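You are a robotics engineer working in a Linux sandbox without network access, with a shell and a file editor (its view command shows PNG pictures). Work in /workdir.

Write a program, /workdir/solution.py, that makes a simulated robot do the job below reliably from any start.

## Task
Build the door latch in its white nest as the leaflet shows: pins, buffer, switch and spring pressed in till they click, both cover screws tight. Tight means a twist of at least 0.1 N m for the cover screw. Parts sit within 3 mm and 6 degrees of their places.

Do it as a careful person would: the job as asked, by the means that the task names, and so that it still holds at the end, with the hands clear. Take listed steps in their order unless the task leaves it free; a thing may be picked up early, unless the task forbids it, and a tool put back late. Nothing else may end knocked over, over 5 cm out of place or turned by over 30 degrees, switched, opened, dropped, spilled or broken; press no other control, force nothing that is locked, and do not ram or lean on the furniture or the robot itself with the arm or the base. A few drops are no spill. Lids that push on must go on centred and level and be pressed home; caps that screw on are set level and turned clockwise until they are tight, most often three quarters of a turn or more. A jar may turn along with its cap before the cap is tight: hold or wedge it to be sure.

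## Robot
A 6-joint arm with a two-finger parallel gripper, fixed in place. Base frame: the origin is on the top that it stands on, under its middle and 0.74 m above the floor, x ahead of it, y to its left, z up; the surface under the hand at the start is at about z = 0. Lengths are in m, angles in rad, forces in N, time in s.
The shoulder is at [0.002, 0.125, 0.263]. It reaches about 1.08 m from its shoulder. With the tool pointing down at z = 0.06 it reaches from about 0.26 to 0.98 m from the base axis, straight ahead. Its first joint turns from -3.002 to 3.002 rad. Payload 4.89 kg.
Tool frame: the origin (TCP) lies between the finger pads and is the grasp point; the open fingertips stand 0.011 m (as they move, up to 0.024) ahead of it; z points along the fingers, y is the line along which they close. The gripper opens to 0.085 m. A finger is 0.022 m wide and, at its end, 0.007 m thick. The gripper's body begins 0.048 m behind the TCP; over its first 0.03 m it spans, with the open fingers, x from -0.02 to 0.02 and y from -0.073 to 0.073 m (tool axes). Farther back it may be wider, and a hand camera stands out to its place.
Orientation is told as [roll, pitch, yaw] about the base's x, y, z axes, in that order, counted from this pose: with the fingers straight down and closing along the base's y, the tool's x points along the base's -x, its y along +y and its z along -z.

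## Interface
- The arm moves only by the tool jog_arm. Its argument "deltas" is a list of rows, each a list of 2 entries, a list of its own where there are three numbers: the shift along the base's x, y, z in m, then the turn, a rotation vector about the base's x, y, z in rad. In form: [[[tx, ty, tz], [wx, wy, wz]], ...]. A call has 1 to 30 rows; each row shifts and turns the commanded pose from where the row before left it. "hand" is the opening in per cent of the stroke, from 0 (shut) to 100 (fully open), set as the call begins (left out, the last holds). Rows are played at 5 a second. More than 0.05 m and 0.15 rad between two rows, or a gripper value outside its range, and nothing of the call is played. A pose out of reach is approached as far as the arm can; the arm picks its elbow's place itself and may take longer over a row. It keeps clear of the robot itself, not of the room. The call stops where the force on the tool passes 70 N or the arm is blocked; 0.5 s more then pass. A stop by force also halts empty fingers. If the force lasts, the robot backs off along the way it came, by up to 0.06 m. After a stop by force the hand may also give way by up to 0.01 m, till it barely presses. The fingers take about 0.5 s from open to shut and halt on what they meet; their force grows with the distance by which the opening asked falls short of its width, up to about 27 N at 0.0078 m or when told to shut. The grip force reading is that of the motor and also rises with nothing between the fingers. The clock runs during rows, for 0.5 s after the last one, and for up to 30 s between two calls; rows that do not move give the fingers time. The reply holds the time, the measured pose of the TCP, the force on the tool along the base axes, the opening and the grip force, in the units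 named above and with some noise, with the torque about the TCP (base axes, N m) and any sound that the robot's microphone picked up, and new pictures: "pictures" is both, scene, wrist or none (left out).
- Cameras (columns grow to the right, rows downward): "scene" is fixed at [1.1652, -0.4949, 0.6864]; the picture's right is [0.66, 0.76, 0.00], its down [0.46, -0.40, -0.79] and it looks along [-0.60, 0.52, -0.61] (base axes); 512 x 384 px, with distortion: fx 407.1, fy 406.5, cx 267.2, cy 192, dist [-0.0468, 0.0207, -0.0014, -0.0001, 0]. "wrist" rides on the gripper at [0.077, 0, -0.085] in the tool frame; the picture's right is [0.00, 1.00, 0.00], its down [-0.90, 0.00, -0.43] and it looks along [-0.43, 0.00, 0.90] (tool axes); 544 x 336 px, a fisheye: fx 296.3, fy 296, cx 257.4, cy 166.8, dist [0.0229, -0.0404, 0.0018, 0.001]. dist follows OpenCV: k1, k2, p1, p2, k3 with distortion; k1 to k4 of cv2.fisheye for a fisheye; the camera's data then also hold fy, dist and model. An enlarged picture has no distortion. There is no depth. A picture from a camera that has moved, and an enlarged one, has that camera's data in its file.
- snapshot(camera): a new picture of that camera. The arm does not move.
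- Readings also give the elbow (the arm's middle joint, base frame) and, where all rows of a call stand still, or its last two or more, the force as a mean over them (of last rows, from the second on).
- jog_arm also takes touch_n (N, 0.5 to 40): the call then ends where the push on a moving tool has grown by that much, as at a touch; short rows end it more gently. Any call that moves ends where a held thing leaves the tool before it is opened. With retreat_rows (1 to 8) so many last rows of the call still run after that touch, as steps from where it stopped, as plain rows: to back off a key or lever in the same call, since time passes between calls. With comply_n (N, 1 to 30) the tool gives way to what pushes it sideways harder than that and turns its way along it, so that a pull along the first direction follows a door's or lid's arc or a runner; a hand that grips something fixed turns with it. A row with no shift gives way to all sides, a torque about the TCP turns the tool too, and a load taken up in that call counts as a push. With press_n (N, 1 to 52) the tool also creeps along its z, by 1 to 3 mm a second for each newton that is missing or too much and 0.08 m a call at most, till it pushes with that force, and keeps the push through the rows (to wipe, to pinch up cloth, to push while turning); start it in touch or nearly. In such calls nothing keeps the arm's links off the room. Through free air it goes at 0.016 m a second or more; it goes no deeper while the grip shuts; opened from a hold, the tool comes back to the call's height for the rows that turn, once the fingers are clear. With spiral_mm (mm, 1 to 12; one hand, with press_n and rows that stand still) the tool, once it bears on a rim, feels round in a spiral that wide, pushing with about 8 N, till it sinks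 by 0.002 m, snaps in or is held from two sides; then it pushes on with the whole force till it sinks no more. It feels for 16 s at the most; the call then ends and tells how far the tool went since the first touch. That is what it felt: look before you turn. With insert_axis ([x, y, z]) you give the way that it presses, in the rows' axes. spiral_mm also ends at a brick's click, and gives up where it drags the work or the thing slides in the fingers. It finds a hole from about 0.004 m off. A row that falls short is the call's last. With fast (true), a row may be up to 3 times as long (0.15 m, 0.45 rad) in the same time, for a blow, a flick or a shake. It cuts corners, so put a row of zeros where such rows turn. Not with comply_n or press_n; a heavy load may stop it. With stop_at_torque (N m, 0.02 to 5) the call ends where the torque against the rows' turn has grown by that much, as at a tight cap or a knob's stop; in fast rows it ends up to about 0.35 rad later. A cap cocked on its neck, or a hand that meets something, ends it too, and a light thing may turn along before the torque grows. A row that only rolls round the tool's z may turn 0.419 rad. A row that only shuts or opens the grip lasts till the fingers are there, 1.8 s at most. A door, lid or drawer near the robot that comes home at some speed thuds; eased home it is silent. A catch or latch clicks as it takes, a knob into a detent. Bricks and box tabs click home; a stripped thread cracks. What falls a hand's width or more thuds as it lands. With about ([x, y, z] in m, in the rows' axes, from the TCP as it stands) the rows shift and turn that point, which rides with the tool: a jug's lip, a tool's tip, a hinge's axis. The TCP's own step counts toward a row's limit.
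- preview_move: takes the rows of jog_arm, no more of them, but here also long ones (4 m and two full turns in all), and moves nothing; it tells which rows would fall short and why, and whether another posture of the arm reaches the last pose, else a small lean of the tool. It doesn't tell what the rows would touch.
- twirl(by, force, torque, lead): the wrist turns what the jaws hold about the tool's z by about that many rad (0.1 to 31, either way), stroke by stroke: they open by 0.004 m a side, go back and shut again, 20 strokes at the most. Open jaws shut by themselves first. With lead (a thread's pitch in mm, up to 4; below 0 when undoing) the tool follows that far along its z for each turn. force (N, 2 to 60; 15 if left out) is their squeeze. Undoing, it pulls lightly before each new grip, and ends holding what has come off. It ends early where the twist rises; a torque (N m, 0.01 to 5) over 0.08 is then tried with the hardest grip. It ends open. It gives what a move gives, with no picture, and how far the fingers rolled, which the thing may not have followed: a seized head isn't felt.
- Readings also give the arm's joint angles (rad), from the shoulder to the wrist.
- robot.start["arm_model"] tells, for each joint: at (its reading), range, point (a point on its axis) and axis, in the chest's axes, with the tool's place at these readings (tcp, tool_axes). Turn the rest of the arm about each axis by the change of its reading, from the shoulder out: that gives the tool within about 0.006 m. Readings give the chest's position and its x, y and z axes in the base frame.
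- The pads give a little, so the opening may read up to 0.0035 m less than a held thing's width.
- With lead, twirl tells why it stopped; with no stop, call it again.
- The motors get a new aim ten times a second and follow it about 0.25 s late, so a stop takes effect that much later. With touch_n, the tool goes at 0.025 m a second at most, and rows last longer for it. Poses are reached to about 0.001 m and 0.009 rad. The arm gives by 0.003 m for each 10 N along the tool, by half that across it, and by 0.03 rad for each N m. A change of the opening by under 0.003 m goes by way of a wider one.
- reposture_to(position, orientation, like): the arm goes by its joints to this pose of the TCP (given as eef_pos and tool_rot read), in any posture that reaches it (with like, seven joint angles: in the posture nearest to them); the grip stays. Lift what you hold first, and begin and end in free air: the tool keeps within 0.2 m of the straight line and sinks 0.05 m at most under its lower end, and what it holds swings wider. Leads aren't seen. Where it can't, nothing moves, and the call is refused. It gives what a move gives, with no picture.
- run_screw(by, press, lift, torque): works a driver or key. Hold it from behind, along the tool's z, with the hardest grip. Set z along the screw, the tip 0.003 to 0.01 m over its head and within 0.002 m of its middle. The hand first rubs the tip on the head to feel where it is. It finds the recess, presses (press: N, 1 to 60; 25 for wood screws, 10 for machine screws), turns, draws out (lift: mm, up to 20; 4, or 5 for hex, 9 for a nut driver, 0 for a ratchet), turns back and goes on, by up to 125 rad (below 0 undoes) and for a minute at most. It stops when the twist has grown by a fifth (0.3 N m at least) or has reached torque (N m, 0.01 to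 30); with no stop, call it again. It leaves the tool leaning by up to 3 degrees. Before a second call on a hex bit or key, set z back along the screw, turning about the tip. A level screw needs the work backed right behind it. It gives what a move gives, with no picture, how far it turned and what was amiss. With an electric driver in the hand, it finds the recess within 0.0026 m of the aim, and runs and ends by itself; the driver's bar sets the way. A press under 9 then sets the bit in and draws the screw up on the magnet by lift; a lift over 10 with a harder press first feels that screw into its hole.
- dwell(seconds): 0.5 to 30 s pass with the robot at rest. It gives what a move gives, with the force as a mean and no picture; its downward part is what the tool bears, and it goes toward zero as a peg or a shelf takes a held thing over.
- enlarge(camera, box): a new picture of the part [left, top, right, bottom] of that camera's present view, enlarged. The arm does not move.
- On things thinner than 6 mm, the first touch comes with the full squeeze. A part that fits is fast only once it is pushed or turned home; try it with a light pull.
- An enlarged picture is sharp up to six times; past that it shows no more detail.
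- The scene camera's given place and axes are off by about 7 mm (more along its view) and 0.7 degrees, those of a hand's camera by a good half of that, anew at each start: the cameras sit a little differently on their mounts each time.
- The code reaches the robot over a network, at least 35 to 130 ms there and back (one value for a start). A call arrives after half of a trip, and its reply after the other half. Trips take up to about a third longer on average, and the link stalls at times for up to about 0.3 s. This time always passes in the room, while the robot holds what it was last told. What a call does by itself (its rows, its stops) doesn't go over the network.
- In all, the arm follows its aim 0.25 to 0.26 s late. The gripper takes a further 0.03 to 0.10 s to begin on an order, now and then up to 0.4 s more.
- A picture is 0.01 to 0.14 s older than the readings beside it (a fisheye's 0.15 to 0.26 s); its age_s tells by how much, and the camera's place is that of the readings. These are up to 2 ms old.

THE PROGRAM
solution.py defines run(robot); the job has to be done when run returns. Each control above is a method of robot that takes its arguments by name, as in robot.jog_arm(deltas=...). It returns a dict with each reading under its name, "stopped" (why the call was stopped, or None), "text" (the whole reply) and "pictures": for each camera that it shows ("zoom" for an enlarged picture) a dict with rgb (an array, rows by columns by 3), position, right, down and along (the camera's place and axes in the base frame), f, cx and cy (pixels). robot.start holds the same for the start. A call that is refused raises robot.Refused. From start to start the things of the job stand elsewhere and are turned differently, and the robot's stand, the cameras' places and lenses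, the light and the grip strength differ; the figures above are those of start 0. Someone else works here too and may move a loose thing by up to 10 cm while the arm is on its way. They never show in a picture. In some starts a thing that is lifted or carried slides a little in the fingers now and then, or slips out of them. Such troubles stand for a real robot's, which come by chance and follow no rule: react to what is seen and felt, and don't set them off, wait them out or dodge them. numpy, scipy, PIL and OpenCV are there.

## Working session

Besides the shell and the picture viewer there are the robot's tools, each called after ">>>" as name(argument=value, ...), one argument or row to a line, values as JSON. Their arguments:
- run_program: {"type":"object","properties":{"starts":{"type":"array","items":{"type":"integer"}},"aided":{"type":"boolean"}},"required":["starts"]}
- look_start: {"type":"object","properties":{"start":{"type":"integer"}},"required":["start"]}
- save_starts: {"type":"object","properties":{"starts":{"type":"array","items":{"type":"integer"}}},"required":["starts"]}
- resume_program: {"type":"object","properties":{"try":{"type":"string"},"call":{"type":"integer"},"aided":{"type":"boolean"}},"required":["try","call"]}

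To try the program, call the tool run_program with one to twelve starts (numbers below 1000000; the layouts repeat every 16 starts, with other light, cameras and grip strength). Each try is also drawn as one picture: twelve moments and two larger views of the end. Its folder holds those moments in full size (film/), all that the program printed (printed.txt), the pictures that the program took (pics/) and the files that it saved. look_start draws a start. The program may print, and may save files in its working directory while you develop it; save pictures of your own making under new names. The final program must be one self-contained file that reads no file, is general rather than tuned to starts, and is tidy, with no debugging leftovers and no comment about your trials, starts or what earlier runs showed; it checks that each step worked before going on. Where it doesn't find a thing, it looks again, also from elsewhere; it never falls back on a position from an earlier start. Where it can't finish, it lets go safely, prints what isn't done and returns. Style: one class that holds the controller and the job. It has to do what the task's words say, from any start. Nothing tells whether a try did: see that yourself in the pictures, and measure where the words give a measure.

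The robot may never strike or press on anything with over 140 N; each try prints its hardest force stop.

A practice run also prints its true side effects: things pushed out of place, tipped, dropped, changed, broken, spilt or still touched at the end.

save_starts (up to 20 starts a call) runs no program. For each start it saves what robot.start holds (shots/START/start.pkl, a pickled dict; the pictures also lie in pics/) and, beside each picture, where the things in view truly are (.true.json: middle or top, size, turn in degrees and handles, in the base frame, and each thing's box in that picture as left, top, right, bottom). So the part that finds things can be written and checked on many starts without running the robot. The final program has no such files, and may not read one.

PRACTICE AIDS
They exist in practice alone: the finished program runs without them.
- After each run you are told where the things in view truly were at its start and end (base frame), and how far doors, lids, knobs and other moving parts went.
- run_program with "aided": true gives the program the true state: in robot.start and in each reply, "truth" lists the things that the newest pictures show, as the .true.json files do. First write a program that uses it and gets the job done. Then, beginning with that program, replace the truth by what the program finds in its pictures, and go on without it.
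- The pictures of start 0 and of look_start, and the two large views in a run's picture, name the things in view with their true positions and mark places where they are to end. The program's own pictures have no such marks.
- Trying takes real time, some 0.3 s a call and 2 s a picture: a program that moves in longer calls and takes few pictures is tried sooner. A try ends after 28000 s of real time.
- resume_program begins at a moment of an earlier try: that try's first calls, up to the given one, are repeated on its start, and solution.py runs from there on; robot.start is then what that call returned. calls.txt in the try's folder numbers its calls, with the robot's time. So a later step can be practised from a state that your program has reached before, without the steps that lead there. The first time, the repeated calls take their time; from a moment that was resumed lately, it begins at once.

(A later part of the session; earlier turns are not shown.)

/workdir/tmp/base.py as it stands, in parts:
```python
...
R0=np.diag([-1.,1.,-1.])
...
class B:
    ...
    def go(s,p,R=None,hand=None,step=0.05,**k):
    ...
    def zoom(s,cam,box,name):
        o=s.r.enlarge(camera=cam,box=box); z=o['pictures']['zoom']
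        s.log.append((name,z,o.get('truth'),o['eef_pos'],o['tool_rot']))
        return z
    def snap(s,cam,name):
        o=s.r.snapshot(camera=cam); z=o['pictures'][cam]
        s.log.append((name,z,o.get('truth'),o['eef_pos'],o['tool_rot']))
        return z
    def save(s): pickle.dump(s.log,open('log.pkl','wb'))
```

>>> run_program(
  starts=[0],
  aided=true,
)

```text
start 0: the program crashed; ended at 0 s after 1 calls; force stops 0; side effects: none; picture: runs/003_start0/film.png
truly, at the start (base frame, m): latch frame middle [0.476, -0.043, 0.012], turned -146.0 degrees; latch claw middle [0.374, 0.119, 0.008], turned -114.0 degrees; latch pawl middle [0.218, 0.142, 0.008], turned -61.0 degrees; release lever middle [0.397, 0.245, 0.01], turned -101.0 degrees; latch cover middle [0.527, 0.253, 0.009], turned 18.0 degrees; pivot pin middle [0.934, 0.172, 0.015], turned 6.0 degrees; pivot pin middle [0.642, 0.023, 0.015], turned -117.0 degrees; rubber buffer middle [0.77, 0.246, 0.009], turned 79.0 degrees; micro switch middle [0.629, -0.04, 0.008], turned -151.0 degrees; pawl spring middle [0.958, -0.068, 0.007], turned -164.0 degrees; cover screw middle [0.918, 0.016, 0.008], turned 108.0 degrees; leaflet middle [0.64, 0.445, 0.133], turned -5.0 degrees
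truly, at the end (base frame, m): latch frame middle [0.476, -0.043, 0.012], turned -146.0 degrees; latch claw middle [0.374, 0.119, 0.008], turned -114.0 degrees; latch pawl middle [0.218, 0.142, 0.008], turned -61.0 degrees; release lever middle [0.397, 0.245, 0.01], turned -101.0 degrees; latch cover middle [0.527, 0.253, 0.009], turned 18.0 degrees; pivot pin middle [0.934, 0.172, 0.015], turned 6.0 degrees; pivot pin middle [0.642, 0.023, 0.015], turned -117.0 degrees; rubber buffer middle [0.77, 0.246, 0.009], turned 79.0 degrees; micro switch middle [0.629, -0.04, 0.008], turned -151.0 degrees; pawl spring middle [0.958, -0.068, 0.007], turned -164.0 degrees; cover screw middle [0.918, 0.016, 0.008], turned 108.0 degrees; cover screw middle [0.718, 0.24, 0.008], turned 115.0 degrees; leaflet middle [0.64, 0.445, 0.133], turned -5.0 degrees
[{'name': 'latch frame', 'centre': [0.476, -0.043, 0.012], 'size': [0.13, 0.084, 0.023], 'yaw': -146.0, 'tilt': 0, 'foot_top_z': [0.0, 0.023]}, {'name': 'latch claw', 'centre': [0.374, 0.119, 0.008], 'size': [0.055, 0.033, 0.016], 'yaw': -114.0, 'tilt': 0, 'foot_top_z': [0.0, 0.016]}, {'name': 'latch pawl', 'centre': [0.218, 0.142, 0.008], 'size': [0.031, 0.056, 0.016], 'yaw': -61.0, 'tilt': 0, 'foot_top_z': [0.0, 0.016]}, {'name': 'release lever', 'centre': [0.397, 0.245, 0.01], 'size': [0.066, 0.041, 0.02], 'yaw': -101.0, 'tilt': 0, 'foot_top_z': [0.0, 0.02]}, {'name': 'latch cover', 'centre': [0.527, 0.253, 0.009], 'size': [0.122, 0.054, 0.017], 'yaw': 18.0, 'tilt': 0, 'foot_top_z': [0.0, 0.017]}, {'name': 'pivot pin', 'centre': [0.934, 0.172, 0.015], 'size': [0.014, 0.014, 0.029], 'yaw': 6.0, 'tilt': 0, 'foot_top_z': [0.0, 0.029]}, {'name': 'pivot pin', 'centre': [0.642, 0.023, 0.015], 'size': [0.014, 0.014, 0.029], 'yaw':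 -117.0, 'tilt': 0, 'foot_top_z': [0.0, 0.029]}, {'name': 'rubber buffer', 'centre': [0.77, 0.246, 0.009], 'size': [0.015, 0.015, 0.018], 'yaw': 79.0, 'tilt': 0, 'foot_top_z': [0.0, 0.018]}, {'name': 'micro switch', 'centre': [0.629, -0.04, 0.008], 'size': [0.022, 0.017, 0.017], 'yaw': -151.0, 'tilt': 0, 'foot_top_z': [0.0, 0.017]}, {'name': 'pawl spring', 'centre': [0.958, -0.068, 0.007], 'size': [0.027, 0.012, 0.016], 'yaw': -164.0, 'tilt': 11, 'foot_top_z': [-0.004, 0.017]}, {'name': 'cover screw', 'centre': [0.918, 0.016, 0.008], 'size': [0.011, 0.011, 0.016], 'yaw': 108.0, 'tilt': 0, 'foot_top_z': [0.0, 0.016]}, {'name': 'leaflet', 'centre': [0.64, 0.445, 0.133], 'size': [0.42, 0.193, 0.265], 'yaw': -5.0, 'tilt': 0, 'foot_top_z': [0.0, 0.265]}]
Traceback (most recent call last):
  File "solution.py", line 31, in run
    z=b.zoom('scene',[318,56,494,214],'leaf')
  File "solution.py", line 21, in zoom
    s.log.append((name,z,o.get('truth'),o['eef_pos'],o['tool_rot']))
                                        ~^^^^^^^^^^^
KeyError: 'eef_pos'
```

>>> run_program(
  starts=[0],
  aided=true,
)

```text
start 0: the program ran to its end; ended at 3 s after 15 calls; force stops 0; side effects: none; picture: runs/004_start0/film.png
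truly, at the start (base frame, m): latch frame middle [0.476, -0.043, 0.012], turned -146.0 degrees; latch claw middle [0.374, 0.119, 0.008], turned -114.0 degrees; latch pawl middle [0.218, 0.142, 0.008], turned -61.0 degrees; release lever middle [0.397, 0.245, 0.01], turned -101.0 degrees; latch cover middle [0.527, 0.253, 0.009], turned 18.0 degrees; pivot pin middle [0.934, 0.172, 0.015], turned 6.0 degrees; pivot pin middle [0.642, 0.023, 0.015], turned -117.0 degrees; rubber buffer middle [0.77, 0.246, 0.009], turned 79.0 degrees; micro switch middle [0.629, -0.04, 0.008], turned -151.0 degrees; pawl spring middle [0.958, -0.068, 0.007], turned -164.0 degrees; cover screw middle [0.918, 0.016, 0.008], turned 108.0 degrees; leaflet middle [0.64, 0.445, 0.133], turned -5.0 degrees
truly, at the end (base frame, m): latch frame middle [0.476, -0.043, 0.012], turned -146.0 degrees; latch claw middle [0.374, 0.119, 0.008], turned -114.0 degrees; latch pawl middle [0.218, 0.142, 0.008], turned -61.0 degrees; release lever middle [0.397, 0.245, 0.01], turned -101.0 degrees; latch cover middle [0.527, 0.253, 0.009], turned 18.0 degrees; pivot pin middle [0.934, 0.172, 0.015], turned 6.0 degrees; pivot pin middle [0.642, 0.023, 0.015], turned -117.0 degrees; rubber buffer middle [0.77, 0.246, 0.009], turned 79.0 degrees; micro switch middle [0.629, -0.04, 0.008], turned -151.0 degrees; pawl spring middle [0.958, -0.068, 0.007], turned -164.0 degrees; cover screw middle [0.918, 0.016, 0.008], turned 108.0 degrees; cover screw middle [0.718, 0.24, 0.008], turned 115.0 degrees; leaflet middle [0.64, 0.445, 0.133], turned -5.0 degrees; electric cross screwdriver middle [0.924, 0.267, 0.159], turned -16.0 degrees; way bar (green end pushed in: it drives in; red: o middle [0.923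, 0.263, 0.108], slid to 0.005 (shut -0.005, open 0.005); electric cross screwdriver shaft middle [0.924, 0.268, 0.055], turned to -0.0 degrees (shut 0.0, open 360.0)
truly, parts that move: way bar (green end pushed in: it drives in; red: o slides from -5 (shut) to 5 (open) mm: 5 at the start, 5 to 5 on the way, 5 at the end; electric cross screwdriver shaft turns from 0 (shut) to 360 (open) degrees: -0 at the start, -0 to -0 on the way, -0 at the end
{'position': array([ 1.1652, -0.4949,  0.6864]), 'right': array([0.6551, 0.7556, 0.    ]), 'down': array([ 0.4631, -0.4015, -0.7901]), 'along': array([-0.597 ,  0.5176, -0.6129]), 'f': 973.2, 'cx': -80.3, 'cy': 330.1, 'age_s': 0.118, 'rgb': (384, 512, 3)}
clock: 2.8
eef_pos: [0.6199, 0.2195, 0.3295]
tool_rot: [-0.002, -0.45, 1.487]
ft_force: [-0.8, 0.4, -0.3]
torque: [0.01, -0.03, 0.0]
width: 0.085
grasp_force: 0.0
joint angles: [-0.035, 0.187, 0.0, 1.738, 1.951, 1.121, -1.515]
elbow: [0.1399, 0.0048, 0.6813]
joints allow a turn about the tool's z of: [4.538, -1.396]
chest position: [0.0002, -0.0001, 0.2629]
chest axes: [[1.0, 0.0, 0.0001], [0.0, 1.0, 0.0], [-0.0001, 0.0, 1.0]]
```

```bash
cd /workdir; ls runs/004_start0 runs/004_start0/pics; cat runs/004_start0/calls.txt; cat runs/004_start0/pics/*zoom.json | head -c 1500
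```

```text
runs/004_start0:
calls.txt
film
film.png
log.pkl
pics
printed.txt
solution.py

runs/004_start0/pics:
000_scene.json
000_scene.png
000_wrist.json
000_wrist.png
001_zoom.json
001_zoom.png
003_wrist.json
003_wrist.png
004_zoom.json
004_zoom.png
005_zoom.json
005_zoom.png
006_zoom.json
006_zoom.png
007_zoom.json
007_zoom.png
008_zoom.json
008_zoom.png
009_zoom.json
009_zoom.png
010_zoom.json
010_zoom.png
011_zoom.json
011_zoom.png
012_zoom.json
012_zoom.png
013_zoom.json
013_zoom.png
014_zoom.json
014_zoom.png
015_zoom.json
015_zoom.png
1 0.0 s enlarge
2 2.8 s jog_arm
3 2.8 s snapshot
4 2.9 s enlarge
5 2.9 s enlarge
6 3.0 s enlarge
7 3.0 s enlarge
8 3.1 s enlarge
9 3.1 s enlarge
10 3.1 s enlarge
11 3.2 s enlarge
12 3.2 s enlarge
13 3.3 s enlarge
14 3.3 s enlarge
15 3.4 s enlarge
{"position": [1.1652, -0.4949, 0.6864], "right": [0.6551, 0.7556, 0.0], "down": [0.4631, -0.4015, -0.7901], "along": [-0.597, 0.5176, -0.6129], "f": 973.2, "cx": -80.3, "cy": 330.1, "age_s": 0.118}{"position": [0.6101, 0.1138, 0.3722], "right": [-0.9961, 0.0879, -0.0029], "down": [0.0527, 0.6223, 0.781], "along": [0.0704, 0.7778, -0.6245], "f": 1157.4, "cx": 777.0, "cy": 860.5, "age_s": 0.25}{"position": [0.61, 0.1138, 0.3722], "right": [-0.9961, 0.0883, -0.0029], "down": [0.0529, 0.6223, 0.781], "along": [0.0708, 0.7778, -0.6245], "f": 1313.5, "cx": 801.4, "cy": 556.4, "age_s": 0.223}{"position": [0.6099, 0.1139, 0.3722], "right": [-0.996, 0.0887, -0.003], "down": [0.0531, 0.6223, 0.7809], "along": [0.0712, 0.7777, -0.6245], "f": 1372.8, "cx": 813.0, "cy": 202.8, "age_s": 0.239}{"position": [0.6098, 0.1139, 0.3722], "right": [-0.996, 0.089, -0.0031], "down": [0.0532, 0.6224, 0.7809], "along": [0.0715, 0.7777, -0.6246], "f": 1422.4, "cx": 368.4, "cy": 943.2, "age_s": 0.222}{"position": [0.6097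, 0.1141, 0.372], "right": [-0.996, 0.0894, -0.0035], "down": [0.0531, 0.6226, 0.7807], "along": [0.0719, 0.7774, -0.6249], "f": 1537.4, "cx": 367.9, "cy": 580.2, "age_s": 0.239}{"position": [0.6096, 0.1142, 0.3721], "right": [-0.996, 0.0895, -0.0036], "down": [0.0531, 0.6226, 0.7806], "along": [0.0721, 0.7773, -0.6249], "f": 1575.2, "cx": 367.8, "cy": 199.3, "age_s": 0.245}{"position": [0.6096, 0.1142, 0.3721], "right": [-0.9959, 0.0897, -0.0037], "down": [0.0532, 0.6227, 0.7806], "alon
```

View /workdir/runs/004_start0/pics/003_wrist.png

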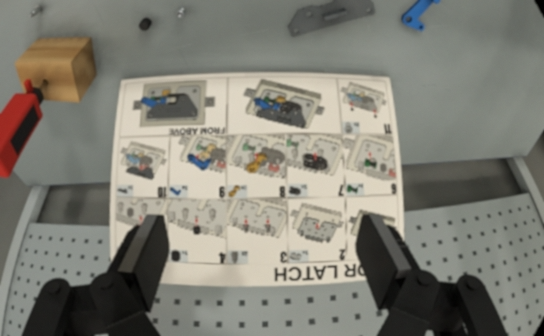

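View /workdir/runs/004_start0/pics/001_zoom.png

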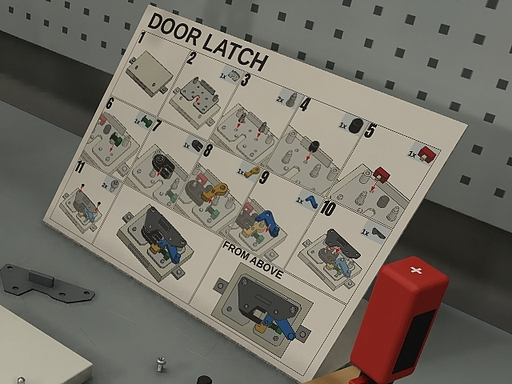

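View /workdir/runs/004_start0/pics/009_zoom.png

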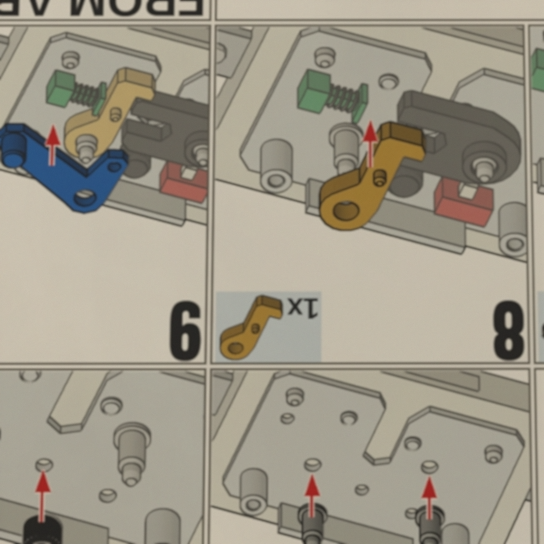

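```bash
cd /workdir; cat tmp/base.py > solution.py; cat >> solution.py <<'E'
def run(robot):
    b=B(robot)
    R=Rot.from_euler('z',np.radians(85)).as_matrix()@Rot.from_euler('y',-0.45).as_matrix()@R0
    b.go([0.62,0.22,0.33],R); robot.dwell(seconds=1)
    for i,box in enumerate([[125,72,225,138],[230,72,338,138],[335,75,395,138],[340,133,402,200],[285,133,347,200],[226,133,288,200],[166,133,230,200],[110,133,172,200]]):
        b.zoom('wrist',box,f'a{i}')
    R=Rot.from_euler('z',np.radians(85)).as_matrix()@Rot.from_euler('y',-0.70).as_matrix()@R0
    b.go([0.62,0.24,0.35],R); robot.dwell(seconds=1)
    b.snap('wrist','w')
    for i,x in enumerate([345,287,226,165,105]):
        b.zoom('wrist',[x-3,115,x+67,195],f'b{i}')
    b.save()
E
```

```text
(no output)
```

>>> run_program(
  starts=[0],
  aided=true,
)

```text
start 0: the program ran to its end; ended at 8 s after 18 calls; force stops 0; side effects: none; picture: runs/005_start0/film.png
truly, at the start (base frame, m): latch frame middle [0.476, -0.043, 0.012], turned -146.0 degrees; latch claw middle [0.374, 0.119, 0.008], turned -114.0 degrees; latch pawl middle [0.218, 0.142, 0.008], turned -61.0 degrees; release lever middle [0.397, 0.245, 0.01], turned -101.0 degrees; latch cover middle [0.527, 0.253, 0.009], turned 18.0 degrees; pivot pin middle [0.934, 0.172, 0.015], turned 6.0 degrees; pivot pin middle [0.642, 0.023, 0.015], turned -117.0 degrees; rubber buffer middle [0.77, 0.246, 0.009], turned 79.0 degrees; micro switch middle [0.629, -0.04, 0.008], turned -151.0 degrees; pawl spring middle [0.958, -0.068, 0.007], turned -164.0 degrees; cover screw middle [0.918, 0.016, 0.008], turned 108.0 degrees; leaflet middle [0.64, 0.445, 0.133], turned -5.0 degrees
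truly, at the end (base frame, m): latch frame middle [0.476, -0.043, 0.012], turned -146.0 degrees; latch claw middle [0.374, 0.119, 0.008], turned -114.0 degrees; latch pawl middle [0.218, 0.142, 0.008], turned -61.0 degrees; release lever middle [0.397, 0.245, 0.01], turned -101.0 degrees; latch cover middle [0.527, 0.253, 0.009], turned 18.0 degrees; pivot pin middle [0.934, 0.172, 0.015], turned 6.0 degrees; pivot pin middle [0.642, 0.023, 0.015], turned -117.0 degrees; rubber buffer middle [0.77, 0.246, 0.009], turned 79.0 degrees; micro switch middle [0.629, -0.04, 0.008], turned -151.0 degrees; pawl spring middle [0.958, -0.068, 0.007], turned -164.0 degrees; cover screw middle [0.918, 0.016, 0.008], turned 108.0 degrees; cover screw middle [0.718, 0.24, 0.008], turned 115.0 degrees; leaflet middle [0.64, 0.445, 0.133], turned -5.0 degrees; electric cross screwdriver middle [0.924, 0.267, 0.159], turned -16.0 degrees; way bar (green end pushed in: it drives in; red: o middle [0.923, 0.263, 0.108], slid to 0.005 (shut -0.005, open 0.005); electric cross screwdriver shaft middle [0.924, 0.268, 0.055], turned to -0.0 degrees (shut 0.0, open 360.0)
truly, parts that move: way bar (green end pushed in: it drives in; red: o slides from -5 (shut) to 5 (open) mm: 5 at the start, 5 to 5 on the way, 5 at the end; electric cross screwdriver shaft turns from 0 (shut) to 360 (open) degrees: -0 at the start, -0 to -0 on the way, -0 at the end
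```

```bash
cd /workdir; cat > tmp/tile.py <<'E'
import pickle,sys,numpy as np
from PIL import Image, ImageDraw
def tile(ims,cols,out,names=None):
    w=max(i.shape[1] for i in ims); h=max(i.shape[0] for i in ims)
    rows=(len(ims)+cols-1)//cols
    M=Image.new('RGB',(w*cols,h*rows))
    for k,i in enumerate(ims):
        im=Image.fromarray(np.ascontiguousarray(i))
        if names: ImageDraw.Draw(im).text((4,4),str(names[k]),fill=(255,255,0))
        M.paste(im,((k%cols)*w,(k//cols)*h))
    M.save(out)
E
python3 -c "
import sys; sys.path.insert(0,'tmp')
from tile import *
L={l[0]:l[1]['rgb'][::-1,::-1] for l in pickle.load(open('runs/005_start0/log.pkl','rb'))}
tile([L[f'b{i}'] for i in range(5)]+[L['a3']],3,'tmp/l1.png')
tile([L[f'a{i}'] for i in (4,5,6,7,2)],3,'tmp/l2.png')
tile([L[f'a{i}'] for i in (1,0)],2,'tmp/l3.png')
"
```

```text
(no output)
```

View /workdir/tmp/l1.png

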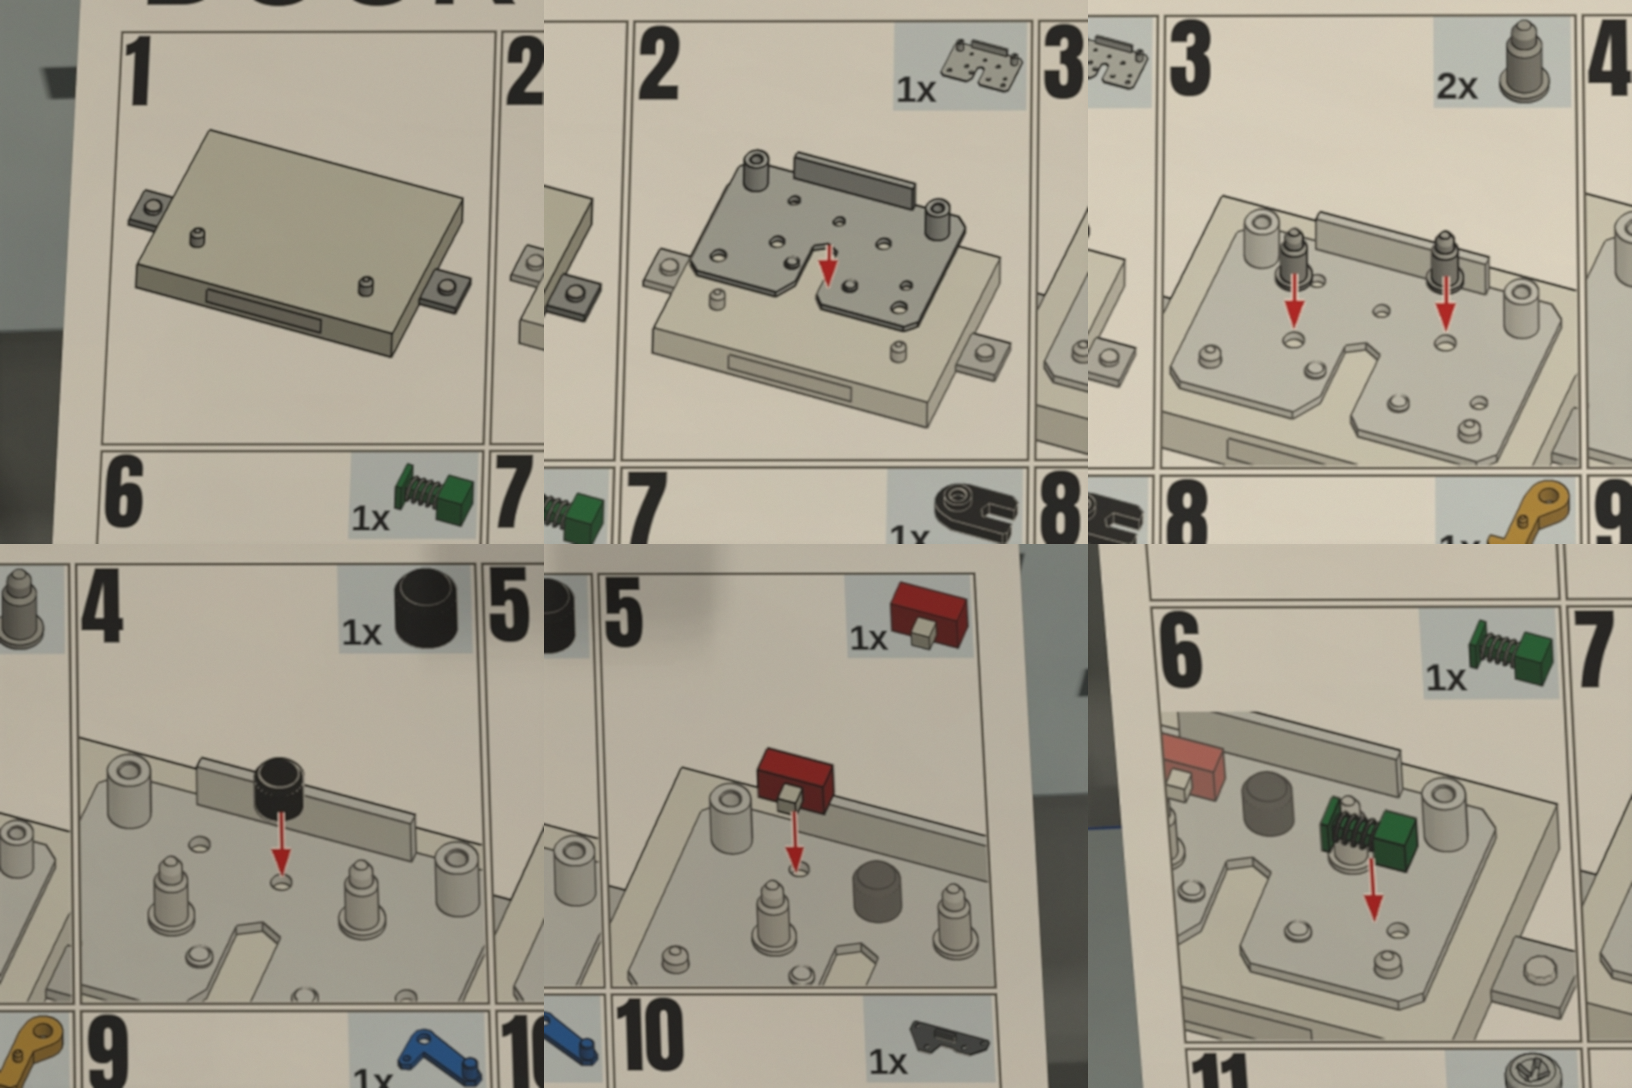

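View /workdir/tmp/l2.png

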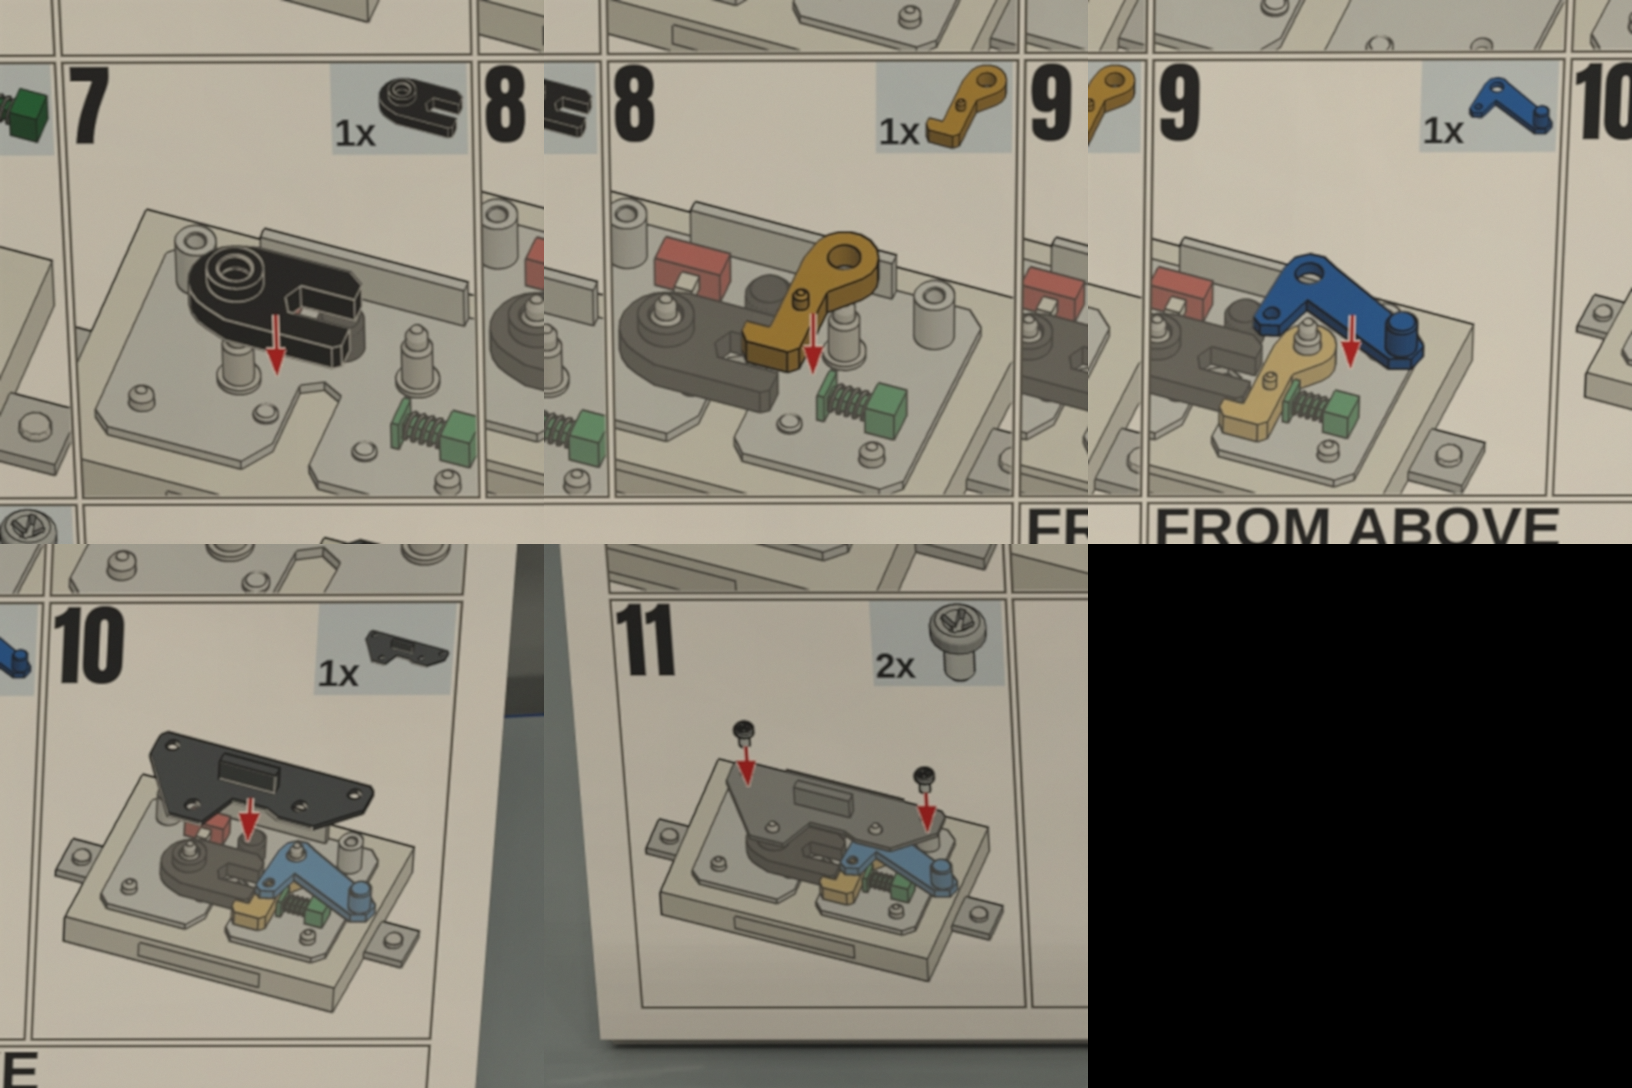

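View /workdir/tmp/l3.png

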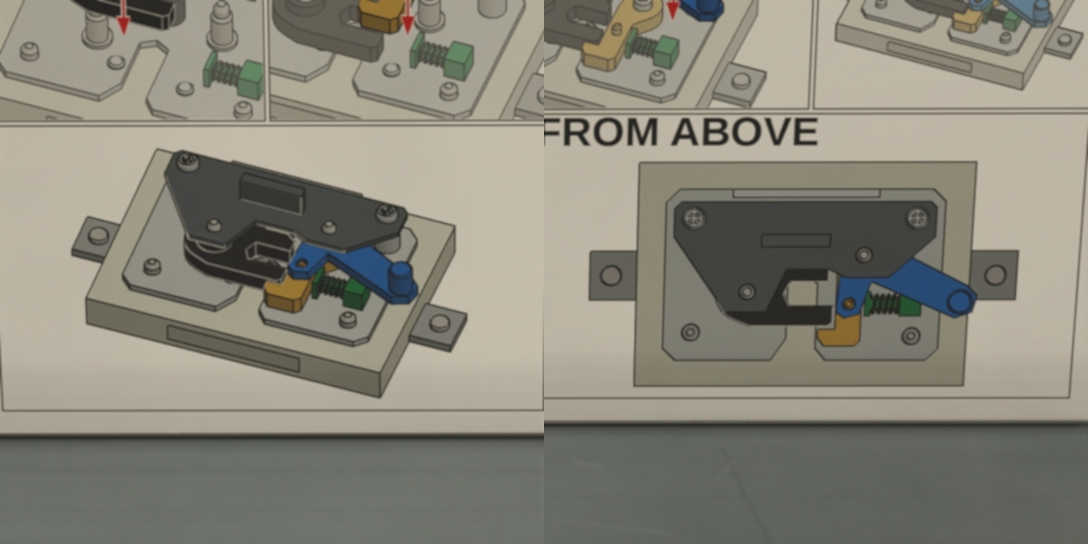

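```bash
cd /workdir; cat >> tmp/base.py <<'E'
import cv2
CAMP=np.array([0.077,0,-0.085]); A=np.arctan2(0.4305,0.9026)
def Rz(a): return Rot.from_euler('z',a).as_matrix()
def Ry(a): return Rot.from_euler('y',a).as_matrix()
def lookpose(t,az,tilt,dist):
    R=Rz(az)@Ry(A-tilt)@R0
    along=R@np.array([-np.sin(A),0,np.cos(A)])
    c=np.array(t)-dist*along
    return c-R@CAMP,R
def box(size,u=257.4,v=166.8):
    return [int(u-size/2),int(v-size/2),int(u+size/2),int(v+size/2)]
E
cat tmp/base.py > solution.py; cat >> solution.py <<'E'
def run(robot):
    b=B(robot)
    T={}
    for t in robot.start['truth']:
        n=t['name']; n=n+'2' if n in T else n
        T[n]=t
    T['nest']={'centre':[0.55,0.12,0.02],'size':[0.2,0.1,0.1]}
    T['tray']={'centre':[0.79,0.10,0.02],'size':[0.2,0.1,0.1]}
    for n in ['latch frame','latch claw','latch pawl','release lever','latch cover','pivot pin2','rubber buffer','micro switch','pawl spring','cover screw','nest','tray']:
        t=T[n]; c=np.array(t['centre']); sz=max(t['size'])
        d=0.17 if sz<0.15 else 0.25
        for k,(az,tl) in enumerate([(0,0),(0,0.9),(1.4,0.9),(-1.4,0.9) if c[1]<0.15 else (0.7,0.5)]):
            if n=='latch pawl' and k==1: az=0.8; tl=0.5
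            p,R=lookpose(c,az,tl,d)
            b.go(b.p*[1,1,0]+[0,0,max(b.p[2],0.15)]); b.go([p[0],p[1],0.15],R)
            if p[2]<0.04: p,R=lookpose(c,az,tl,d+0.02)
            o=b.go(p,R); robot.dwell(seconds=0.6)
            if o['stopped']: print(n,k,o['stopped'])
            b.zoom('wrist',box(max(90,296*sz*1.3/d)),f'{n}_{k}')
    b.go(b.p+[0,0,0.2])
    b.save()
E
```

```text
(no output)
```

>>> run_program(
  starts=[0],
  aided=true,
)

```text
start 0: the program ran to its end; ended at 281 s after 241 calls; force stops 0; side effects: none; picture: runs/006_start0/film.png
truly, at the start (base frame, m): latch frame middle [0.476, -0.043, 0.012], turned -146.0 degrees; latch claw middle [0.374, 0.119, 0.008], turned -114.0 degrees; latch pawl middle [0.218, 0.142, 0.008], turned -61.0 degrees; release lever middle [0.397, 0.245, 0.01], turned -101.0 degrees; latch cover middle [0.527, 0.253, 0.009], turned 18.0 degrees; pivot pin middle [0.934, 0.172, 0.015], turned 6.0 degrees; pivot pin middle [0.642, 0.023, 0.015], turned -117.0 degrees; rubber buffer middle [0.77, 0.246, 0.009], turned 79.0 degrees; micro switch middle [0.629, -0.04, 0.008], turned -151.0 degrees; pawl spring middle [0.958, -0.068, 0.007], turned -164.0 degrees; cover screw middle [0.918, 0.016, 0.008], turned 108.0 degrees; leaflet middle [0.64, 0.445, 0.133], turned -5.0 degrees
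truly, at the end (base frame, m): latch frame middle [0.476, -0.043, 0.012], turned -146.0 degrees; latch claw middle [0.374, 0.119, 0.008], turned -114.0 degrees; latch pawl middle [0.218, 0.142, 0.008], turned -61.0 degrees; release lever middle [0.397, 0.245, 0.01], turned -101.0 degrees; latch cover middle [0.527, 0.253, 0.009], turned 18.0 degrees; pivot pin middle [0.934, 0.172, 0.015], turned 6.0 degrees; pivot pin middle [0.642, 0.023, 0.015], turned -117.0 degrees; rubber buffer middle [0.77, 0.246, 0.009], turned 79.0 degrees; micro switch middle [0.629, -0.04, 0.008], turned -151.0 degrees; pawl spring middle [0.958, -0.068, 0.007], turned -164.0 degrees; cover screw middle [0.918, 0.016, 0.008], turned 108.0 degrees; cover screw middle [0.718, 0.24, 0.008], turned 115.0 degrees; electric cross screwdriver middle [0.924, 0.267, 0.159], turned -16.0 degrees; way bar (green end pushed in: it drives in; red: o middle [0.923, 0.263, 0.108], slid to 0.005 (shut -0.005, open 0.005)
truly, parts that move: way bar (green end pushed in: it drives in; red: o slides from -5 (shut) to 5 (open) mm: 5 at the start, 5 to 5 on the way, 5 at the end; electric cross screwdriver shaft turns from 0 (shut) to 360 (open) degrees: -0 at the start, -0 to -0 on the way, -0 at the end
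```

```bash
cd /workdir; python3 -c "
import sys; sys.path.insert(0,'tmp')
from tile import *
L=pickle.load(open('runs/006_start0/log.pkl','rb'))
for j in range(4):
    l=L[j*12:j*12+12]
    tile([x[1]['rgb'] for x in l],4,f'tmp/p{j}.png',[x[0] for x in l])
"
```

```text
(no output)
```

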